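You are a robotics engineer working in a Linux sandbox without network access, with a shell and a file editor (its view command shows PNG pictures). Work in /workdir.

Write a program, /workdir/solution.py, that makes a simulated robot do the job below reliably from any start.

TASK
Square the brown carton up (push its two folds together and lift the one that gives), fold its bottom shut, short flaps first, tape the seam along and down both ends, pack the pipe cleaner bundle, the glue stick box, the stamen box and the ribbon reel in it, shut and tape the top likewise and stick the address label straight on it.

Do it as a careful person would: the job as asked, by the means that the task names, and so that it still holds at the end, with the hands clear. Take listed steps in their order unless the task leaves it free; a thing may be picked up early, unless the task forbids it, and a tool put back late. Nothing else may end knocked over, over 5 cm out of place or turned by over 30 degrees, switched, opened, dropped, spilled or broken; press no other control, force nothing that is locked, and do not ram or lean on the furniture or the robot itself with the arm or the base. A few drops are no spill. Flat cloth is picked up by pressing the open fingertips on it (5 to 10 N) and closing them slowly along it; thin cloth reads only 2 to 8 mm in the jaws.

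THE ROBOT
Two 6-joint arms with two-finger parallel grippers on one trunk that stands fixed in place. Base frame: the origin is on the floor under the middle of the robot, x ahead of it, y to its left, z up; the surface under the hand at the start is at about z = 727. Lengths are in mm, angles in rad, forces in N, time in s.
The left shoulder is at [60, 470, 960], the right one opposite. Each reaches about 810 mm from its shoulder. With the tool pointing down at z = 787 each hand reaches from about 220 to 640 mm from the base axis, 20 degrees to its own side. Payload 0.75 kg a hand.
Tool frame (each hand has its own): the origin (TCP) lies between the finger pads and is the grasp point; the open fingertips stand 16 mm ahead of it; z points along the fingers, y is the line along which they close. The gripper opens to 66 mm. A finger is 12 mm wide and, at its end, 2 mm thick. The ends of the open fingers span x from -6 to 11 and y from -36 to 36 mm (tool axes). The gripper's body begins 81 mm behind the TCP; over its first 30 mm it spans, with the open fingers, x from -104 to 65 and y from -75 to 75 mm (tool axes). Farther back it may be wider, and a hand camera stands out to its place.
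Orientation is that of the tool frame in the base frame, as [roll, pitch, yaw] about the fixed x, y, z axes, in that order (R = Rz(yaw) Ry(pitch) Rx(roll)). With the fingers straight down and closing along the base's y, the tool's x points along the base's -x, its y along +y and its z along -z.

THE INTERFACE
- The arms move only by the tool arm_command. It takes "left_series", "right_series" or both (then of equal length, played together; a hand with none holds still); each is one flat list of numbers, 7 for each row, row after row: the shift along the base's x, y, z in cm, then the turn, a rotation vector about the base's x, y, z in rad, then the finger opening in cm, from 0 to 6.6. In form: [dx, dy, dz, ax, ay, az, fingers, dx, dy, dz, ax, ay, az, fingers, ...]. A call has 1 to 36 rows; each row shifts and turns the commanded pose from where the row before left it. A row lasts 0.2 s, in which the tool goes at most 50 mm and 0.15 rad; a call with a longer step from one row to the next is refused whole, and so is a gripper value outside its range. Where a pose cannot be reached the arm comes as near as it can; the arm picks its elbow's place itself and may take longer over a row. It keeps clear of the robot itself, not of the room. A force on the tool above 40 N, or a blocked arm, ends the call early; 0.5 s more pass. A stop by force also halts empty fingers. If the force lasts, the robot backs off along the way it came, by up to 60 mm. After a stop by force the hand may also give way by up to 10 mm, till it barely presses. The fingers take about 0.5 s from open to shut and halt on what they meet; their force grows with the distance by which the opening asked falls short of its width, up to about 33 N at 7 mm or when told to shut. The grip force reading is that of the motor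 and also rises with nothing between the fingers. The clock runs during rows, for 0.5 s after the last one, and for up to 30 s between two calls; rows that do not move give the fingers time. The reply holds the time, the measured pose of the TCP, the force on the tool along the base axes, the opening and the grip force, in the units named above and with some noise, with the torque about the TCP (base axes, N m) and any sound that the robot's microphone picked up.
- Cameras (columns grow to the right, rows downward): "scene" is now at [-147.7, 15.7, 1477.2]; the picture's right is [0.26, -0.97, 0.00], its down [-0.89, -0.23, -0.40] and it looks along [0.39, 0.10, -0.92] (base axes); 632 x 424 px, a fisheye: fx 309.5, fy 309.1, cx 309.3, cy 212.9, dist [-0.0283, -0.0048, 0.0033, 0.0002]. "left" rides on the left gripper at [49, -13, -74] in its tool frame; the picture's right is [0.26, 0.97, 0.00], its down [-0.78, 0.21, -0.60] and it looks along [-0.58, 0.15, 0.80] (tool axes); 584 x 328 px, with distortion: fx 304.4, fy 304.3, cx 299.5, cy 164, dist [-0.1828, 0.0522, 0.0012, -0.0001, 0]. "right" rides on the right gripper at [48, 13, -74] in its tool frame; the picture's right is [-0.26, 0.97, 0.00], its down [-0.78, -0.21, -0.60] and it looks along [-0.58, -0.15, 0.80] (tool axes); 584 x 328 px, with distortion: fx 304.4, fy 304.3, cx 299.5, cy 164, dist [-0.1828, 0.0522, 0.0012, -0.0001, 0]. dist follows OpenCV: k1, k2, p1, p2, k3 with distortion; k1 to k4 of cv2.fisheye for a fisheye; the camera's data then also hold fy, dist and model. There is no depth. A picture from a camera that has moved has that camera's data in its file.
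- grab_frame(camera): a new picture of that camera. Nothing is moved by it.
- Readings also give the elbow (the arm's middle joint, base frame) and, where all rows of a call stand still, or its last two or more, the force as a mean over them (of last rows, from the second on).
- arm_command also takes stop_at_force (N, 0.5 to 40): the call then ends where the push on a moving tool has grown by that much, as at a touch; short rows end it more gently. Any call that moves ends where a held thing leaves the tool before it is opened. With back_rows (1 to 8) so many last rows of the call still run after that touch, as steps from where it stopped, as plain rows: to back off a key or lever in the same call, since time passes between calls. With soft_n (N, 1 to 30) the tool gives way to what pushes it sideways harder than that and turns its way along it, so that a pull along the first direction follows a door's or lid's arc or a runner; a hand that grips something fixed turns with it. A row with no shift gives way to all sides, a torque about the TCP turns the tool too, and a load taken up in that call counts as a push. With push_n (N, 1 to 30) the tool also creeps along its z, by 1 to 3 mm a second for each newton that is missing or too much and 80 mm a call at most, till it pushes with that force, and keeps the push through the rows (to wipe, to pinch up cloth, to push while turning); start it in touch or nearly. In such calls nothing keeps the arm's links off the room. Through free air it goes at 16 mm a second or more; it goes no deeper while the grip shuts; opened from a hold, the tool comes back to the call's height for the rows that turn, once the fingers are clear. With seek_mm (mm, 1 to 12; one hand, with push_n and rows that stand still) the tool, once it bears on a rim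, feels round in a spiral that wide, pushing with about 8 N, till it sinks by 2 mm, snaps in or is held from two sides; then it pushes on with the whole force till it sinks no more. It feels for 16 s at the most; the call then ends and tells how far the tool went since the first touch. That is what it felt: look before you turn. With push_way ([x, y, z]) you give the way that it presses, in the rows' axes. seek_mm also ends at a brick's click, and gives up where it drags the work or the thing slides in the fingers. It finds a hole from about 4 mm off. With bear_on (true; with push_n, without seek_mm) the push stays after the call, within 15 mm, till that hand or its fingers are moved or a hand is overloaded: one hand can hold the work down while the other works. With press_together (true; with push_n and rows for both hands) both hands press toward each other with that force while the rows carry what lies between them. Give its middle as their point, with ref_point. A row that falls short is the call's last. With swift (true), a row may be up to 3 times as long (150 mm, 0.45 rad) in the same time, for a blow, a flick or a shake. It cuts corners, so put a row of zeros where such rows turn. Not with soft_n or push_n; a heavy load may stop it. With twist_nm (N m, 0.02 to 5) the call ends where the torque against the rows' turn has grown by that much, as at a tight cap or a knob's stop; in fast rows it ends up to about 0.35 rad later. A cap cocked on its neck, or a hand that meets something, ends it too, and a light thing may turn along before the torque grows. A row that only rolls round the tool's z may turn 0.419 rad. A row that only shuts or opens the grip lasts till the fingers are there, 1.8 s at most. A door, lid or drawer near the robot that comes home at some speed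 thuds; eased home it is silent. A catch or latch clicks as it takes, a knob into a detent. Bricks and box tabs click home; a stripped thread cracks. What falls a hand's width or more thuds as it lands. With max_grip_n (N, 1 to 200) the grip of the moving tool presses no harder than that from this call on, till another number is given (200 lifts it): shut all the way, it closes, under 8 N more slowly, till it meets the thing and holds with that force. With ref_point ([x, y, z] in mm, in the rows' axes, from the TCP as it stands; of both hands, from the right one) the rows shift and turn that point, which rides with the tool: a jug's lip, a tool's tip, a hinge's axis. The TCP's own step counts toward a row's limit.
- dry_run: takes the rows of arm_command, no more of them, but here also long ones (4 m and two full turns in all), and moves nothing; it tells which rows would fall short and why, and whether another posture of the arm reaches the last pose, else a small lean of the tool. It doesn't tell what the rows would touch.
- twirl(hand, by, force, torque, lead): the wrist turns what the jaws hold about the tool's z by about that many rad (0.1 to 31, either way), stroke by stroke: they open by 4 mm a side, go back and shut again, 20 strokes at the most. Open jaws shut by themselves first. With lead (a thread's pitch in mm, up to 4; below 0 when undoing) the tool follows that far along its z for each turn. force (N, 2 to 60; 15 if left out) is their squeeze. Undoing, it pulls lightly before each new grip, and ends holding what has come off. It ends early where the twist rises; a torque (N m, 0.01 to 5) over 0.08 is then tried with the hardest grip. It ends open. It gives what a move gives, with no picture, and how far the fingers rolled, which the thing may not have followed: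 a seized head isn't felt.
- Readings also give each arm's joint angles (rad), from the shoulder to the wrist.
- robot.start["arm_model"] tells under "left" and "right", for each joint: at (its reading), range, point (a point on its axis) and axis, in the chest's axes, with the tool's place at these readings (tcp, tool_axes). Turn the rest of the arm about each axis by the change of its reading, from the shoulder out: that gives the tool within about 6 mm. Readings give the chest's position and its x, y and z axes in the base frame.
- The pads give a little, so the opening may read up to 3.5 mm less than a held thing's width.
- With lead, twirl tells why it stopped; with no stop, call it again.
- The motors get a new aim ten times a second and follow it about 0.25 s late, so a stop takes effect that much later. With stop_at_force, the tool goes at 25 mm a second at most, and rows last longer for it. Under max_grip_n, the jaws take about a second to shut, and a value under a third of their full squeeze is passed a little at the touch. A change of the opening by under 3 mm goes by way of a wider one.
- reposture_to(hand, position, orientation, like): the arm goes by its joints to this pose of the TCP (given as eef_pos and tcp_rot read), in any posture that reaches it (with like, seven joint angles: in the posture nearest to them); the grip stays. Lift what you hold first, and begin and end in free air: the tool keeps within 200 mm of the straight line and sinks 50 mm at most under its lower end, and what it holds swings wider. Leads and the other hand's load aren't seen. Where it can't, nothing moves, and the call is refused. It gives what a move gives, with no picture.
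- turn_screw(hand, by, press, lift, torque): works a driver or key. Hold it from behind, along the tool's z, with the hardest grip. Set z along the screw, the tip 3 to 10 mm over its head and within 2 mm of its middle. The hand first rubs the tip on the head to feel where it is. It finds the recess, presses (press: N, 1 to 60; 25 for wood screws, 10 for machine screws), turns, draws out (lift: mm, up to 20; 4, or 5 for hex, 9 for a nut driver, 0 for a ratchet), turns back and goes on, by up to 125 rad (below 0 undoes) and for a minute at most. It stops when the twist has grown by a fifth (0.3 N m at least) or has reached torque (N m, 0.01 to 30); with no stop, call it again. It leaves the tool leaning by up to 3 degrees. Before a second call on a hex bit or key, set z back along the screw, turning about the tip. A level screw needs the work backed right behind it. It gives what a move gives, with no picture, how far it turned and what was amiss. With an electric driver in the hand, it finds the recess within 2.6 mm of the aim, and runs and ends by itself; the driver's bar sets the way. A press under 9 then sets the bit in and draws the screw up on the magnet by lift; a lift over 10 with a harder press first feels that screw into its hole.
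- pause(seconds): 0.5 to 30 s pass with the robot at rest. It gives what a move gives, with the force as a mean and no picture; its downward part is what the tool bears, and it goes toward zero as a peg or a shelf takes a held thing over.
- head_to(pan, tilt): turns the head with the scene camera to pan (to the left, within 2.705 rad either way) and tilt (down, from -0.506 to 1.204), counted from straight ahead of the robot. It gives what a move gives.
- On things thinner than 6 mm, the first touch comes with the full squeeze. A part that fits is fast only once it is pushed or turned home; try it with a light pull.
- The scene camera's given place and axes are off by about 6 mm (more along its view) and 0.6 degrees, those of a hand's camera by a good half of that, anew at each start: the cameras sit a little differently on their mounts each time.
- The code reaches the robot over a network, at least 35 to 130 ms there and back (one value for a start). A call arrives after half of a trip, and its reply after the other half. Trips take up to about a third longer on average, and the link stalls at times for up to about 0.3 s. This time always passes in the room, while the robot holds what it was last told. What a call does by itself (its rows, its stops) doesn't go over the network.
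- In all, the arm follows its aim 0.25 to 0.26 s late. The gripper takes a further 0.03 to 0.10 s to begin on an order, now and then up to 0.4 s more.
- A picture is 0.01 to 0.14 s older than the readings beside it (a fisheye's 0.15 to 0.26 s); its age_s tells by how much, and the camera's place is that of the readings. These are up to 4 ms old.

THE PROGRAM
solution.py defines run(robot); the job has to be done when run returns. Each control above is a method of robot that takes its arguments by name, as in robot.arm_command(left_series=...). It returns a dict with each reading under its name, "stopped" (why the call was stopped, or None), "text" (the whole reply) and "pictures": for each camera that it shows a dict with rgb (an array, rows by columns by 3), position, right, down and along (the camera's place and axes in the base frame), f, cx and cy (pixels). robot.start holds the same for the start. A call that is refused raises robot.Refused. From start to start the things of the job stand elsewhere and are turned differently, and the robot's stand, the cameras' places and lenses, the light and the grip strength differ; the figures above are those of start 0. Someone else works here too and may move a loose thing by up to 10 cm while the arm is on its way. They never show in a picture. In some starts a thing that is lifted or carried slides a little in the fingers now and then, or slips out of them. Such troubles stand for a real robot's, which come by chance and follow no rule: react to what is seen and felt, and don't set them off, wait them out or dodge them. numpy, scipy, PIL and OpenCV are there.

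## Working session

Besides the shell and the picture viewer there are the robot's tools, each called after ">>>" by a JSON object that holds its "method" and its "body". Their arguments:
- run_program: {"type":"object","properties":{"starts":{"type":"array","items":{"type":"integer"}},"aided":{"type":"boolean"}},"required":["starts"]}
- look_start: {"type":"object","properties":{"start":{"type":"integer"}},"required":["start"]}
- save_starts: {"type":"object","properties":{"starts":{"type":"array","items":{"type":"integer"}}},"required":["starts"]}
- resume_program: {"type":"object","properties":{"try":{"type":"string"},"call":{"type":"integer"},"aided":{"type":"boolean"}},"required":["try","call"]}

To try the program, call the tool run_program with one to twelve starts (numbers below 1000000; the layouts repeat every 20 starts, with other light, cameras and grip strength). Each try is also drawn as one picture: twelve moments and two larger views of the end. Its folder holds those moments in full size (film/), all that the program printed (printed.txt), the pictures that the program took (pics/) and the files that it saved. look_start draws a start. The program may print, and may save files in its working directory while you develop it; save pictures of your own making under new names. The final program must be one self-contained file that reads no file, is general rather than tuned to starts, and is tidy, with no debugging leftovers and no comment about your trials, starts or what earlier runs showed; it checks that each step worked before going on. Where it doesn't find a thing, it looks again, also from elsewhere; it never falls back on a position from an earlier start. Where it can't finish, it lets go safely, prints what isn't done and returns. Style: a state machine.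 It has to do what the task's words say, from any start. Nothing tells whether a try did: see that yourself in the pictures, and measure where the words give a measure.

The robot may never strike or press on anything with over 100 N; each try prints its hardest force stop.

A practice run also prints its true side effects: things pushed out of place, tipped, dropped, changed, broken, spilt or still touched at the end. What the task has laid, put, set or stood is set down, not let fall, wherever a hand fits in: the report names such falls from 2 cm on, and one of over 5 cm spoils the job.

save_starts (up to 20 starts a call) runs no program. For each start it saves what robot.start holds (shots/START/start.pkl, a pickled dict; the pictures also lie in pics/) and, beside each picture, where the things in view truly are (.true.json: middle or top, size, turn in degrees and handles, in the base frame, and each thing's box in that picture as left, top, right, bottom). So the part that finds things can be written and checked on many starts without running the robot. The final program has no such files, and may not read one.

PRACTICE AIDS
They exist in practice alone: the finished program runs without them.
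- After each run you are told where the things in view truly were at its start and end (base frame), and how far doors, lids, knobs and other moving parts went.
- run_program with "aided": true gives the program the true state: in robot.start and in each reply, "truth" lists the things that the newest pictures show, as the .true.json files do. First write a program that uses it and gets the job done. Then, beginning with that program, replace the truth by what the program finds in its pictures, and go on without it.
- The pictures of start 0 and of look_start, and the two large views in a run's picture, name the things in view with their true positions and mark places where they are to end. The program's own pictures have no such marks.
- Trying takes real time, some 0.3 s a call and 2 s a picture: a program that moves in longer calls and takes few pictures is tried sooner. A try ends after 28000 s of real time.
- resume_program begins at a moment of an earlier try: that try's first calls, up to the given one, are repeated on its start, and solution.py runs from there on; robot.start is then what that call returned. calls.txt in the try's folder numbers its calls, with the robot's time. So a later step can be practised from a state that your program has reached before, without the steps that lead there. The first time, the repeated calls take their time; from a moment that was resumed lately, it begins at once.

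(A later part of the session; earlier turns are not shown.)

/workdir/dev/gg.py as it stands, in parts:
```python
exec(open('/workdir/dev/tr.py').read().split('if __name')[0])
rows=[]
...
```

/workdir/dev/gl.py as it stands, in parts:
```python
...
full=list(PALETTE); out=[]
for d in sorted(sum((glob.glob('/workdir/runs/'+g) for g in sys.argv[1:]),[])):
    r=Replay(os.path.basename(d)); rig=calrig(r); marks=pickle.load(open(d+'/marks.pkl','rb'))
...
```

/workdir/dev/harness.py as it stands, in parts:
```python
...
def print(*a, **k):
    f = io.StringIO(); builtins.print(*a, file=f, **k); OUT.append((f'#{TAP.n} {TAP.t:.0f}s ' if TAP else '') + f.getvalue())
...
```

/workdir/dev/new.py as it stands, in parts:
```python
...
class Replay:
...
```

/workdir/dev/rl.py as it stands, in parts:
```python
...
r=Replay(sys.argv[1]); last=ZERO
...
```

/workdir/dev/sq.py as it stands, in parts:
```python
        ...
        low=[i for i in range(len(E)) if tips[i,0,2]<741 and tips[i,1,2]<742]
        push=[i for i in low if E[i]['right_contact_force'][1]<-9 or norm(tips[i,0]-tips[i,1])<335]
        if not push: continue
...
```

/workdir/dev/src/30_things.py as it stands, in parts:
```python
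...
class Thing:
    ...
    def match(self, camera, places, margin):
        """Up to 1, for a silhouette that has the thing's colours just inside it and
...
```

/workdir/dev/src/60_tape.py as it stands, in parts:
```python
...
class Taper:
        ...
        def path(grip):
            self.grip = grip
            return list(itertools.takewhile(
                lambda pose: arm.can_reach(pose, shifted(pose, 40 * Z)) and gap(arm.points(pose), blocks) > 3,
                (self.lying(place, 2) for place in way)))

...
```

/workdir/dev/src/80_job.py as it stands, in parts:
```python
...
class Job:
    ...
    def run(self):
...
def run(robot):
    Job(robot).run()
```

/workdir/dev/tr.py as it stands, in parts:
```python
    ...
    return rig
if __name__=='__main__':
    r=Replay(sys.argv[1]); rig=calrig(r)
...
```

```bash
cd /workdir/dev; cat rl.py | head -12; python3 rl.py 060_start38 198 205 | cut -c1-170; cat > tt.py <<'E'
import subprocess
exec(open('/workdir/dev/tr.py').read().split('if __name')[0])
import re
rows=[]
for d in sorted(sum((glob.glob('/workdir/runs/'+g) for g in sys.argv[1:]),[])):
    b=os.path.basename(d); r=Replay(b)
    L=subprocess.run(['python3','rl.py',b,'0','999'],capture_output=True,text=True).stdout.splitlines(); P=[]
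    for l in L:
        m=re.match(r'(\d+) \[\s*(\S+)\s+(\S+)\s+(\S+?)\] lean (\S+).*\](.*)',l)
        if m: P.append((int(m[1]),*map(int,m.groups()[1:5]),m[6].replace(' ','')))
    for a0,a,p,q in zip(P,P[1:],P[2:],P[3:]):
        if -105<p[2]<-65 and -20<q[2]<20 and q[3]<20: rows.append((p[2],b.replace('_start','/')[1:],a0[3],p[1],round(r.by[p[0]]['right_contact_force'][2]),f'{a0[5]}/{a[5]}/{p[5]}/{q[5]}'.replace('rip','r').replace(',','')))
for row in sorted(rows): print(*row,end=' | ')
E
python3 tt.py '06*'
```

```text
# rl.py RUN n0 n1: true roller against the true carton
exec(open('/workdir/dev/new.py').read())
r=Replay(sys.argv[1]); last=ZERO
for e in r.log:
    T={t['name']:t for t in e.get('truth',[])}; g=T.get('blue tape gun')
    if g and e['call']=='arm_command' and 'right_series' in e['kw'] and int(sys.argv[2])<=e['n']<=int(sys.argv[3]):
        b=true_box(T); h,s,_=gun_skew(T); z=rz(b[2]+180+h)@vec(cos(s),0,sin(s)); c,H=vec(*g['centre']),vec(*g['handles'][0]); d=unit(c-H)
        if abs(d[2])>.9: z=rz(g['yaw']-90)@vec(cos(s),0,sin(s)) if 0 else z
        G=np.column_stack([d,np.cross(z,d),z])@rz(-heading_of([93,17.7])); top=906.2 if max(t['pivot'][2] for n,t in T.items() if n.endswith('flap'))>870 else 832.5
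        p=((c+H)/2-G@vec(-187.5,41.15,0)-at_height(b,top))@rz(b[2])
        print(e['n'],p.round().astype(int),'lean',round(math.degrees(math.acos(-G[2,0]))),'yaw',round(h),'slope',s,'w',e['right_grip_width'],b.round().astype(int),*[l[6:] for l in e['text'].split('\n') if l.startswith('heard')])
198 [   2 -119  -36] lean 15 yaw 0 slope 0 w 21.9 [ 351 -211   45]  rip
199 [   4 -120  -19] lean 15 yaw 0 slope 0 w 21.9 [ 351 -211   45]  rip
200 [   4 -118   -2] lean 14 yaw 1 slope 0 w 21.9 [ 351 -211   45]
201 [   4 -126    3] lean 16 yaw 1 slope 0 w 21.9 [ 351 -211   45]
202 [  2 -90  26] lean 11 yaw 3 slope 0 w 21.9 [ 351 -211   45]
203 [ -7 -90  13] lean 10 yaw 3 slope 1 w 21.9 [ 351 -211   45]
204 [-2 -2 12] lean 11 yaw 2 slope 0 w 21.9 [ 351 -211   45]  snap, rip
205 [ 3 -2 65] lean 11 yaw 1 slope -1 w 21.9 [ 351 -211   45]
-96 60/37 2 1 6 //r/rr | -90 60/1 -1 8 12 //r/rr | -90 60/23 0 -1 5 //r/rr | -90 60/38 3 -7 0 ///snapr | -90 62/33 3 -6 2 ///rr | -89 60/35 0 -12 5 //r/rr | -89 61/37 -3 9 11 //r/rr | -88 60/29 1 1 4 //r/rr | -88 60/34 3 2 4 //r/rr | -88 60/35 -2 -10 6 //r/rr | -88 61/38 2 0 6 //r/rr | -88 62/40 -1 -11 6 //r/rr | -88 62/42 0 -2 3 //r/rr | -87 62/22 1 -5 5 //r/rr | -87 62/40 3 -8 3 //r/rrr | -87 62/43 0 -2 8 //r/rr | -86 60/26 0 -5 6 //r/rr | -86 60/34 2 -7 4 //r/rr | -86 61/27 3 -10 4 r///rr | -85 60/29 2 -10 5 //r/rrr | -85 60/30 2 -3 4 //r/rr | -85 60/38 3 1 3 //r/rr | -85 61/25 2 -2 7 //r/rr | -85 61/27 4 1 4 //r/rr | -85 61/36 -2 8 5 //r/rr | -85 61/37 0 -10 6 //r/rr | -85 61/38 2 -8 6 //r/rr | -85 62/22 1 -8 4 //r/rr | -85 62/43 -6 1 11 //r/rr | -85 62/49 -1 -2 6 //r/rr | -84 60/20 0 2 5 //r/rr | -84 60/28 -2 15 8 //r/rrr | -84 61/39 -4 -11 9 //r/r | -84 61/39 -2 -2 3 //r/rr | -84 62/44 -4 2 8 //r/rr | -84 62/46 1 -5 6 ///snapr | -84 62/48 -2 5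 8 //r/rr | -84 62/49 2 -11 5 r//r/rr | -83 60/20 -1 -6 7 //r/rr | -83 62/33 1 -7 4 //r/rr | -83 62/42 1 -10 5 //r/rr | -83 62/44 -1 -11 8 //r/rr | -83 62/46 2 0 7 //r/rr | -83 62/53 0 4 3 //r/rr | -82 60/1 0 -1 9 //r/rr | -82 60/28 -3 -1 8 //r/rr | -82 61/25 5 -6 5 //r/rr | -82 62/48 -5 10 10 //r/rr | -81 60/23 -1 -6 7 //r/rr | -81 60/26 1 -8 7 //r/rr | -81 61/30 0 11 5 //r/rr | -81 62/53 -1 -6 6 //r/rr | -80 61/30 -2 -3 7 //r/rr | -80 61/36 -2 -5 7 //r/rr | 
```

```bash
cd /workdir; ls dev dev/src; wc -l dev/src/*
```

```text
dev:
all.py
base0.py
bld
cal1.pkl
cal1.py
cal2.py
cal3.py
cal4.py
cal5.py
calall.py
ct.py
e1.py
e2.py
e3.py
ed.py
fl
fw.py
fx.py
g1.py
g2.py
gg.py
gl.py
harness.py
jt.py
lay.py
lib.py
lw.py
mk
mock.py
mock2.py
mock3.py
mock_more.py
mont.py
mv.py
new.py
ok_label.py
ok_long.py
ok_short.py
ok_square.py
ok_tape.py
ok_turn.py
pc.py
pe.py
plat.py
pr
raw.py
rl.py
sf.py
sp.py
sq.py
sr.py
src
st.py
sw.py
t1.py
t2.py
t3.py
t4.py
t4b.py
t5.py
t6.py
tr.py
truth.py
tt.py
tw.py
vis.py
x1.py
x_collect.py
x_exp.py
x_fine.py
x_job.py

dev/src:
10_base.py
20_rig.py
30_things.py
35_carton.py
40_bench.py
45_items.py
50_fold.py
60_tape.py
80_job.py
   303 dev/src/10_base.py
   234 dev/src/20_rig.py
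   273 dev/src/30_things.py
   146 dev/src/35_carton.py
   183 dev/src/40_bench.py
   156 dev/src/45_items.py
   287 dev/src/50_fold.py
   332 dev/src/60_tape.py
   297 dev/src/80_job.py
  2211 total
```

```bash
cd /workdir/dev; cat src/60_tape.py
```

```text
# ------------------------------------------------------------------ taping

# The gun's frame here has its origin in the middle of the roller.
ROLLER_HEIGHT, ROLLER, HANDLE = 29, 12.5, 22
GUN_GRIP = Pose(vec(-186, 32.3, -7), aim(0, 48, 180))
GUN_WEIGHT, GUN_MIDDLE = 5, vec(-117, 42, 0)
GUN_OUTLINE = np.array([(*corner, z) for z in (-27, 27) for corner in
                        np.vstack([disc(54, -103, 60)[::3], disc(ROLLER)[::5], oblong(130, 22, -228, 32)])])
END_WALL = HALF_LENGTH + CARD / 2 + ROLLER       # the roller's y on an end wall
TAIL = 53                                        # how far down the tape goes there
STEEP = 65                                       # tipped up so far, the gun's weight does not turn it in the jaws


def swivelled(grip, angle, slide=0):
    """A grip on the gun after that has turned between the pads and slid along its handle."""
    return reach(grip.p + 9 * grip.R[:, 2] + X * slide, ry(-angle) @ grip.R, part=9 * Z)


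class Taper:
    """Works the tape gun with the right hand, while the left one holds the carton."""

    def __init__(self, bench):
        self.bench, self.rig = bench, bench.rig
        self.grip = GUN_GRIP
        self.home = None
        self.track = self.drift = 0      # where the roller is to run across the seam, and how far it strays
        self.twist, self.widest = 0, HANDLE      # the handle's twist in the jaws, and how far it has prised them open

    def hold(self, grip, weight=GUN_WEIGHT):
        self.grip = grip
        outline, middle, roller = ((points - grip.p) @ grip.R for points in (GUN_OUTLINE, GUN_MIDDLE, ZERO))
        self.rig.arms["right"].carry(outline, weight, middle, roller)

    def twist_to(self, angle):
        self.hold(self.grip._replace(R=self.grip.R @ rz(angle - self.twist)))
        self.twist = angle

    def lying(self, gun, tilt=0, up=0, opening=0):
        """The hand's pose on the gun as it lies, or tilted up on its nose."""
        nose, axes = vec(ROLLER, 0, -ROLLER_HEIGHT), gun.R @ ry(tilt)
        return Pose(gun.p + gun.R @ X * ROLLER + Z * up + axes @ (self.grip.p - nose),
                    axes @ self.grip.R, opening)

    def rolling(self, y, z, lean, x=0):
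        """The hand's pose with the roller at a point over the carton's top, and the
        handle leaning ahead from upright."""
        carton = self.bench.carton
        axes = carton.R @ rx(-lean) @ np.column_stack([-Z, -Y, -X])
        return Pose(carton.at(x, y, z + CARD / 2) + axes @ self.grip.p, axes @ self.grip.R, 0)

    def see_gun(self):
        """Settle the gun's place from close by."""
        bench, gun = self.bench, self.bench.things["tape gun"]
        bench.fly({"right": bench.view_from("right", gun.p + gun.R @ (-170, 45, ROLLER_HEIGHT), 290)})
        close_by = Search(gun.p[:2] + (gun.R @ (-103, 60, 0))[:2], 42, None, 0.55)
        if not bench.spot(gun.name, [self.rig.picture("right")], close_by):
            raise Trouble("the tape gun is no longer where it was")
        return bench.things[gun.name]

    def take(self, gun, grip):
        rig, self.grip = self.rig, grip
        self.bench.fly({"right": self.lying(gun, 0, 70, 44)})
        rig.move({"right": self.lying(gun, 0, 40, 44)}, step=15, trim=True)
        rig.move({"right": self.lying(gun, 0, 0, 44)}, step=8)
        rig.move({"right": self.lying(gun)}, hold=4, max_grip_n=200)
        if not 18 < rig.width("right") < 32:
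            raise Trouble("the fingers missed the tape gun's handle")

    def slide(self, gun):
        """Grip the handle in any way that is within reach, and slide the gun toward its
        place as far as the hand can follow."""
        arm, blocks = self.rig.arms["right"], self.bench.blocks(gun.name)
        first, last = (thing.p + thing.R @ GUN_MIDDLE for thing in (gun, self.home))
        way = [Pose(middle - rz(yaw) @ GUN_MIDDLE, rz(yaw)) for middle, yaw in zip(
            np.linspace(first, last, 25), gun.yaw + np.linspace(0, wrap(self.home.yaw - gun.yaw), 25))]

        def path(grip):
            self.grip = grip
            return list(itertools.takewhile(
                lambda pose: arm.can_reach(pose, shifted(pose, 40 * Z)) and gap(arm.points(pose), blocks) > 3,
                (self.lying(place, 2) for place in way)))

        grips = [Pose(GUN_GRIP.p + (back, 0, abs(lean) / 4), rx(lean) @ aim(0, pitch, roll)) for lean, (back, pitch), roll
                 in itertools.product((0, -15, 15, -28, 28), ((0, 60), (-10, 85), (-50, 110)), (180, 0))]
        grip = max(grips, key=lambda grip: len(path(grip)))
        if len(path(grip)) < 3:
            raise Trouble("the tape gun is out of reach")
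        self.take(gun, grip)
        self.rig.move({"right": path(grip)}, step=12, turn=0.06)
        self.rig.release("right", 22)
        self.rig.back_off("right", 70)

    def tipping_place(self, gun):
        """The lying gun, turned and drawn back till the hand can tip it up on its nose."""
        arm = self.rig.arms["right"]
        axes = rz(max(gun.yaw, heading_of(gun.p - arm.shoulder) + 24))
        for back in range(0, 200, 10):
            place = Pose(gun.p - back * axes[:, 0], axes)
            if arm.can_reach(self.lying(place, STEEP, 45)):
                return place
        raise Trouble("the tape gun is out of reach")

    def fetch(self):
        gun, arm = self.see_gun(), self.rig.arms["right"]
        for _ in range(3):
            self.grip = GUN_GRIP
            pose = self.lying(gun, opening=44)
            if arm.can_reach(pose) and gap(arm.points(pose), self.bench.blocks(gun.name)) > 0:
                break
            self.slide(gun)
            self.bench.look_for(gun.name)
            gun = self.see_gun()
        self.take(gun, GUN_GRIP)
        place = self.tipping_place(gun)
        del self.bench.things[gun.name]
        self.hold(GUN_GRIP, 0.6 * GUN_WEIGHT)
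        self.rig.move({"right": [self.lying(place, tilt) for tilt in np.linspace(2, STEEP, 6)]}, step=14)
        self.hold(GUN_GRIP)
        self.rig.move({"right": self.lying(place, STEEP, 45)}, step=12)

    def dangle(self, target):
        """Take the gun to a pose, letting it hang while it turns about the upright."""
        start = self.rig.arms["right"].goal
        turn = heading_of(target.R[:, 1]) - heading_of(start.R[:, 1])
        rest = rotvec(rz(-turn) @ target.R @ start.R.T)
        way = [Pose(start.p + k * (target.p - start.p) + sin(180 * k) * vec(-45, 0, 20),
                    rz(k * turn) @ rotmat(k * rest) @ start.R) for k in np.linspace(0, 1, 7)[1:]]
        self.rig.move({"right": way}, trim=True)

    def put_back(self):
        """Stand the gun on its nose, and tip it over on to its side."""
        rig, place = self.rig, self.tipping_place(self.home)
        self.dangle(self.lying(place, STEEP, 45))
        try:
            rig.move({"right": [self.lying(place, tilt, tilt / 4) for tilt in np.linspace(STEEP, 12, 5)]}, step=14)
            self.hold(self.grip, 0.6 * GUN_WEIGHT)
            rig.move({"right": [self.lying(place, 3), self.lying(self.home, 2)]}, step=8)
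            self.hold(self.grip, 1)
            rig.move({"right": self.lying(self.home)}, rows=3)
        finally:
            rig.release("right", 22)
            self.bench.things["tape gun"] = self.home
            rig.move({"right": shifted(rig.arms["right"].goal, 80 * Z)}, step=20)

    def astride(self, z):
        """The open left hand with a fingertip on each long flap."""
        carton = self.bench.carton
        return reach(carton.at(0, 60, z + CARD / 2), carton.R @ aim(-95, 48), OPEN)

    def aside(self, x, y, z):
        """The shut left hand on the far flap, out of the gun's way."""
        return reach(self.bench.carton.at(x, y, z + CARD / 2), aim(-100, 35, -90), 0)

    def shut_flaps(self):
        self.bench.fly({"left": self.astride(85)})
        self.rig.move({"left": self.astride(3)}, step=6, push={"left": -12 * Z})
        if self.rig.miss("left")[2] > 9:
            raise Trouble("the flaps do not lie flat")

    def see_roller(self):
        """Show the roller to the left hand's camera, to learn how the gun sits in the jaws."""
        self.rig.move({"right": [self.rolling(y, 44, 0) for y in (-150, -25)]}, step=25, hold=1)
        camera, hand = self.rig.picture("left"), self.rig.arms["right"].pose()
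        blue = np.log(camera.rgb[..., 2] + 8)      # the tape has less of it than all behind it
        edges = [(vec(a, -ROLLER, side * 25), Z * side) for a in (4, 0, -4, -8) for side in (1, -1)]
        edges += [(vec(ROLLER - 0.5, -3, z), X) for z in range(-18, 19, 6)]
        points, outward = np.array(edges).transpose(1, 0, 2)

        def agreement(grip):
            inner, outer = (sample(blue, camera.project(
                hand.p + (points + side * np.multiply.outer((0.7, 2, 4), outward) - grip.p) @ grip.R @ hand.R.T))
                for side in (-1, 1))
            return np.tanh(outer - inner).mean()

        grip = max((swivelled(self.grip, angle, slide) for angle, slide
                    in lattice(np.arange(-5, 22, 0.3), range(-44, 9))), key=agreement)
        self.rig.move({"right": self.rolling(-150, 44, 0)}, step=25)
        if agreement(grip) < 0.35:
            raise Trouble("the tape gun does not sit in the fingers as it should")
        self.hold(grip)

    def roll(self, force, *steps, **options):
        """Lead the roller along the seam, pressing with a force along y and z. Gives what was heard."""
        rig, axes = self.rig, self.bench.carton.R
        rig.heard.clear()
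        rig.move({"right": [self.rolling(*step, self.track - self.drift) for step in steps]},
                 push={"right": axes @ vec(0, *force)}, **options)
        self.drift += 0.7 * ((rig.miss("right") @ axes)[0] - self.drift)
        return list(rig.heard)

    def press(self, side, force, z, lean):
        """Lead the roller along an end wall. Its push twists the handle in the jaws, so the hand
        then rolls on by as much as it has given way. Jaws that are prised open also let the gun swivel."""
        rig, arm = self.rig, self.rig.arms["right"]
        heard = self.roll((-side * force, 0), (side * END_WALL, z, lean), step=6, rows=3)
        miss, swept = [rig.miss("right"), arm.goal.R @ np.cross(Z, arm.tip)] @ self.bench.carton.R[:, 1]
        if abs(miss) > 28:
            raise Trouble("the roller does not meet the carton's end")
        most = 6 + 5 * np.clip(rig.width("right") - HANDLE, 0, 6)
        self.twist_to(np.clip(self.twist + np.clip(math.degrees(1.4 * miss / swept), -7, 7), -most, most))
        self.track += 4.5 * max(0, rig.width("right") - self.widest)
        self.widest = max(self.widest, rig.width("right"))
        return heard

    def lay_tail(self, side, start, end, lean):
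        """Roll along an end wall, again a little to either side if no tape comes off the roll."""
        self.roll((0, 0), (side * (END_WALL + 7), start, lean), step=8, rows=3)
        for aside, force in ((0, 3.8), (10, 4.3), (-20, 4.3)):
            self.track += side * aside
            for share in (0.4, 0.7, 1, 1, 1):
                self.press(side, share * force, start, lean)
            rips = ["rip" in self.press(side, force, z, lean) for z in np.linspace(start, end, 4)[1:]]
            if any(rips if side > 0 else rips[:2]):
                return True
            self.press(side, 1, end, lean)
        return False

    def tape(self):
        self.track, self.drift, self.widest = -7, 0, HANDLE + 1.3
        self.dangle(self.rolling(-185, 44, 0))
        try:
            self.shut_flaps()
            self.see_roller()
            self.lay_tape()
        finally:
            self.withdraw()

    def lay_tape(self):
        """Roll the tape up one end, along the seam and down the other end, and cut it."""
        rig, roll = self.rig, self.roll
        roll((0, 0), (-END_WALL - 18, -TAIL, 15), step=20)
        if not self.lay_tail(-1, -TAIL, -3, 15):
            raise Trouble("the tape does not stick to the carton's end")
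        self.twist_to(0)
        roll((0, 0), (-END_WALL, 0, 15), rows=5)
        roll((0, 0), (-END_WALL, 22, 12), (-82, 22, 10), step=6)
        roll((0, -7), (-87, ROLLER, 10), rows=7)
        if "snap" in roll((1, -7), (0, ROLLER, 10), step=7):
            raise Trouble("the tape has torn")
        rig.move({"left": self.astride(45)}, step=12, push={"left": ZERO})
        rig.move({"left": shifted(self.astride(55), self.bench.carton.R @ (70, 10, 0), 0)})
        rig.travel({"left": self.aside(55, 20, 40)})
        rig.lower("left", self.aside(55, 20, 2), 24)
        self.track += 9
        roll((1, -7), (50, ROLLER, 25), step=8)
        roll((0.5, -6), (94, ROLLER, 40), step=6)
        roll((0, 0), (102, ROLLER, 45), rows=4)
        roll((0, 0), (END_WALL + 6, ROLLER, 55), step=5)
        self.lay_tail(1, -10, -TAIL, 60)
        if "snap" not in self.press(1, 3.5, -TAIL, 35):
            roll((-3, 0), (END_WALL + 6, -TAIL, 20), step=6)
        self.twist_to(0)
        roll((0, 0), (END_WALL + 12, -TAIL, 35), rows=6)

    def withdraw(self):
        """Take the gun off the carton, wherever it has got to, and then the left hand."""
        (left, right), carton = self.rig.arms.values(), self.bench.carton
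        _, y, z = (right.goal.p + right.goal.R @ right.tip - carton.top) @ carton.R
        y = np.sign(y) * 165 if z < ROLLER else y
        self.twist_to(0)
        self.roll((0, 0), (y, z, 20 + 10 * np.sign(y)), (y, 60, 10), step=20, rows=4)
        self.rig.move({"left": shifted(left.goal, carton.R @ (10, 0, 58))}, step=12, push=RELAXED)
        self.roll((0, 0), (-190, 80, 0))


# --------------------------------------------------------------- labelling

LABEL_X = 38                                     # the label's place across the carton's top
LABEL_HEADING = -25                              # that of the fingers, from the label's length


class Labeller:
    """Takes the label off its feeder by the end that stands out, and sticks it on."""

    def __init__(self, bench):
        self.bench, self.rig = bench, bench.rig

    def peel(self):
        bench, rig = self.bench, self.rig
        label = bench.things["label"]
        close_by = Search(label.p[:2], 21, (label.yaw - 12, label.yaw + 12), 0.45)
        bench.fly({"left": bench.view_from("left", label.p + 75 * Z, 230)})
        if not bench.spot("label", [rig.picture("left")], close_by):
            raise Trouble("the label is no longer where it was")
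        label = bench.things["label"]

        def jaws(x, z, opening):
            return reach(label.p + label.R @ (x, 0, 75 + z), label.R @ aim(LABEL_HEADING, 20, -90), opening)

        bench.fly({"left": jaws(-85, 25, 30)}, bend=-1)
        rig.move({"left": jaws(-61, 2, 30)}, step=12, trim=True)
        rig.move({"left": jaws(-33, 0, 30)}, step=6)
        rig.move({"left": jaws(-33, 0, 0)}, hold=4, max_grip_n=200)
        rig.move({"left": [jaws(-46, 1, 0), jaws(-76, 3, 0), jaws(-116, 8, 0)]}, step=6)
        rig.move({"left": jaws(-120, 110, 0)}, step=20)
        if bench.spot("label", [rig.picture("scene")], close_by._replace(spread=7, needed=0.7)):
            raise Trouble("the label stayed on its feeder")

    def stick(self):
        rig, carton = self.rig, self.bench.carton

        def jaws(y, z, opening=0):
            return reach(carton.at(LABEL_X, y, z + CARD / 2), carton.R @ aim(LABEL_HEADING - 90, 16, -90), opening)

        def finger(y, z, x=0):
            return reach(carton.at(LABEL_X + x, y, z + CARD / 2), carton.R @ aim(60, 50), 0)

        self.bench.fly({"right": finger(-60, 70)})
        self.bench.fly({"left": jaws(42, 80)}, bend=-1)
        rig.move({"left": jaws(42, 45)}, step=12, trim=True)
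        rig.move({"left": jaws(42, 7), "right": finger(-15, 30)}, step=5)
        rig.lower("right", finger(-15, 4), 6)
        rig.move({"left": jaws(42, 11, 10)}, hold=3)
        rig.move({"left": jaws(80, 11, 10)}, step=5)
        rig.move({"left": jaws(150, 70, 10), "right": finger(-15, 25)}, step=20, push=RELAXED)
        for x, y in ((0, 10), (-15, 35), (15, 35), (15, -20), (-15, -20)):
            rig.move({"right": finger(y, 22, x)}, step=15)
            rig.lower("right", finger(y, 4, x), 6)
            rig.move({"right": finger(y, 22, x)}, step=6, push=RELAXED)

    def see_label(self):
        """By how many degrees the label on the carton is askew."""
        camera = self.bench.see_carton()
        carton = self.bench.carton
        guesses = (Thing("label", at_height(carton.at(LABEL_X + x, 9 + y, 0), carton.place[2] + 90),
                         carton.top[2] + CARD / 2 - 75) for x, y in lattice(*[range(-18, 19, 6)] * 2))
        label = refine(max(guesses, key=lambda guess: guess.match(camera, guess.place, 6)), [camera])
        if label.score < 0.35:
            raise Trouble("the label is not on the carton")
        return abs(wrap(label.yaw - carton.place[2], 90))
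```

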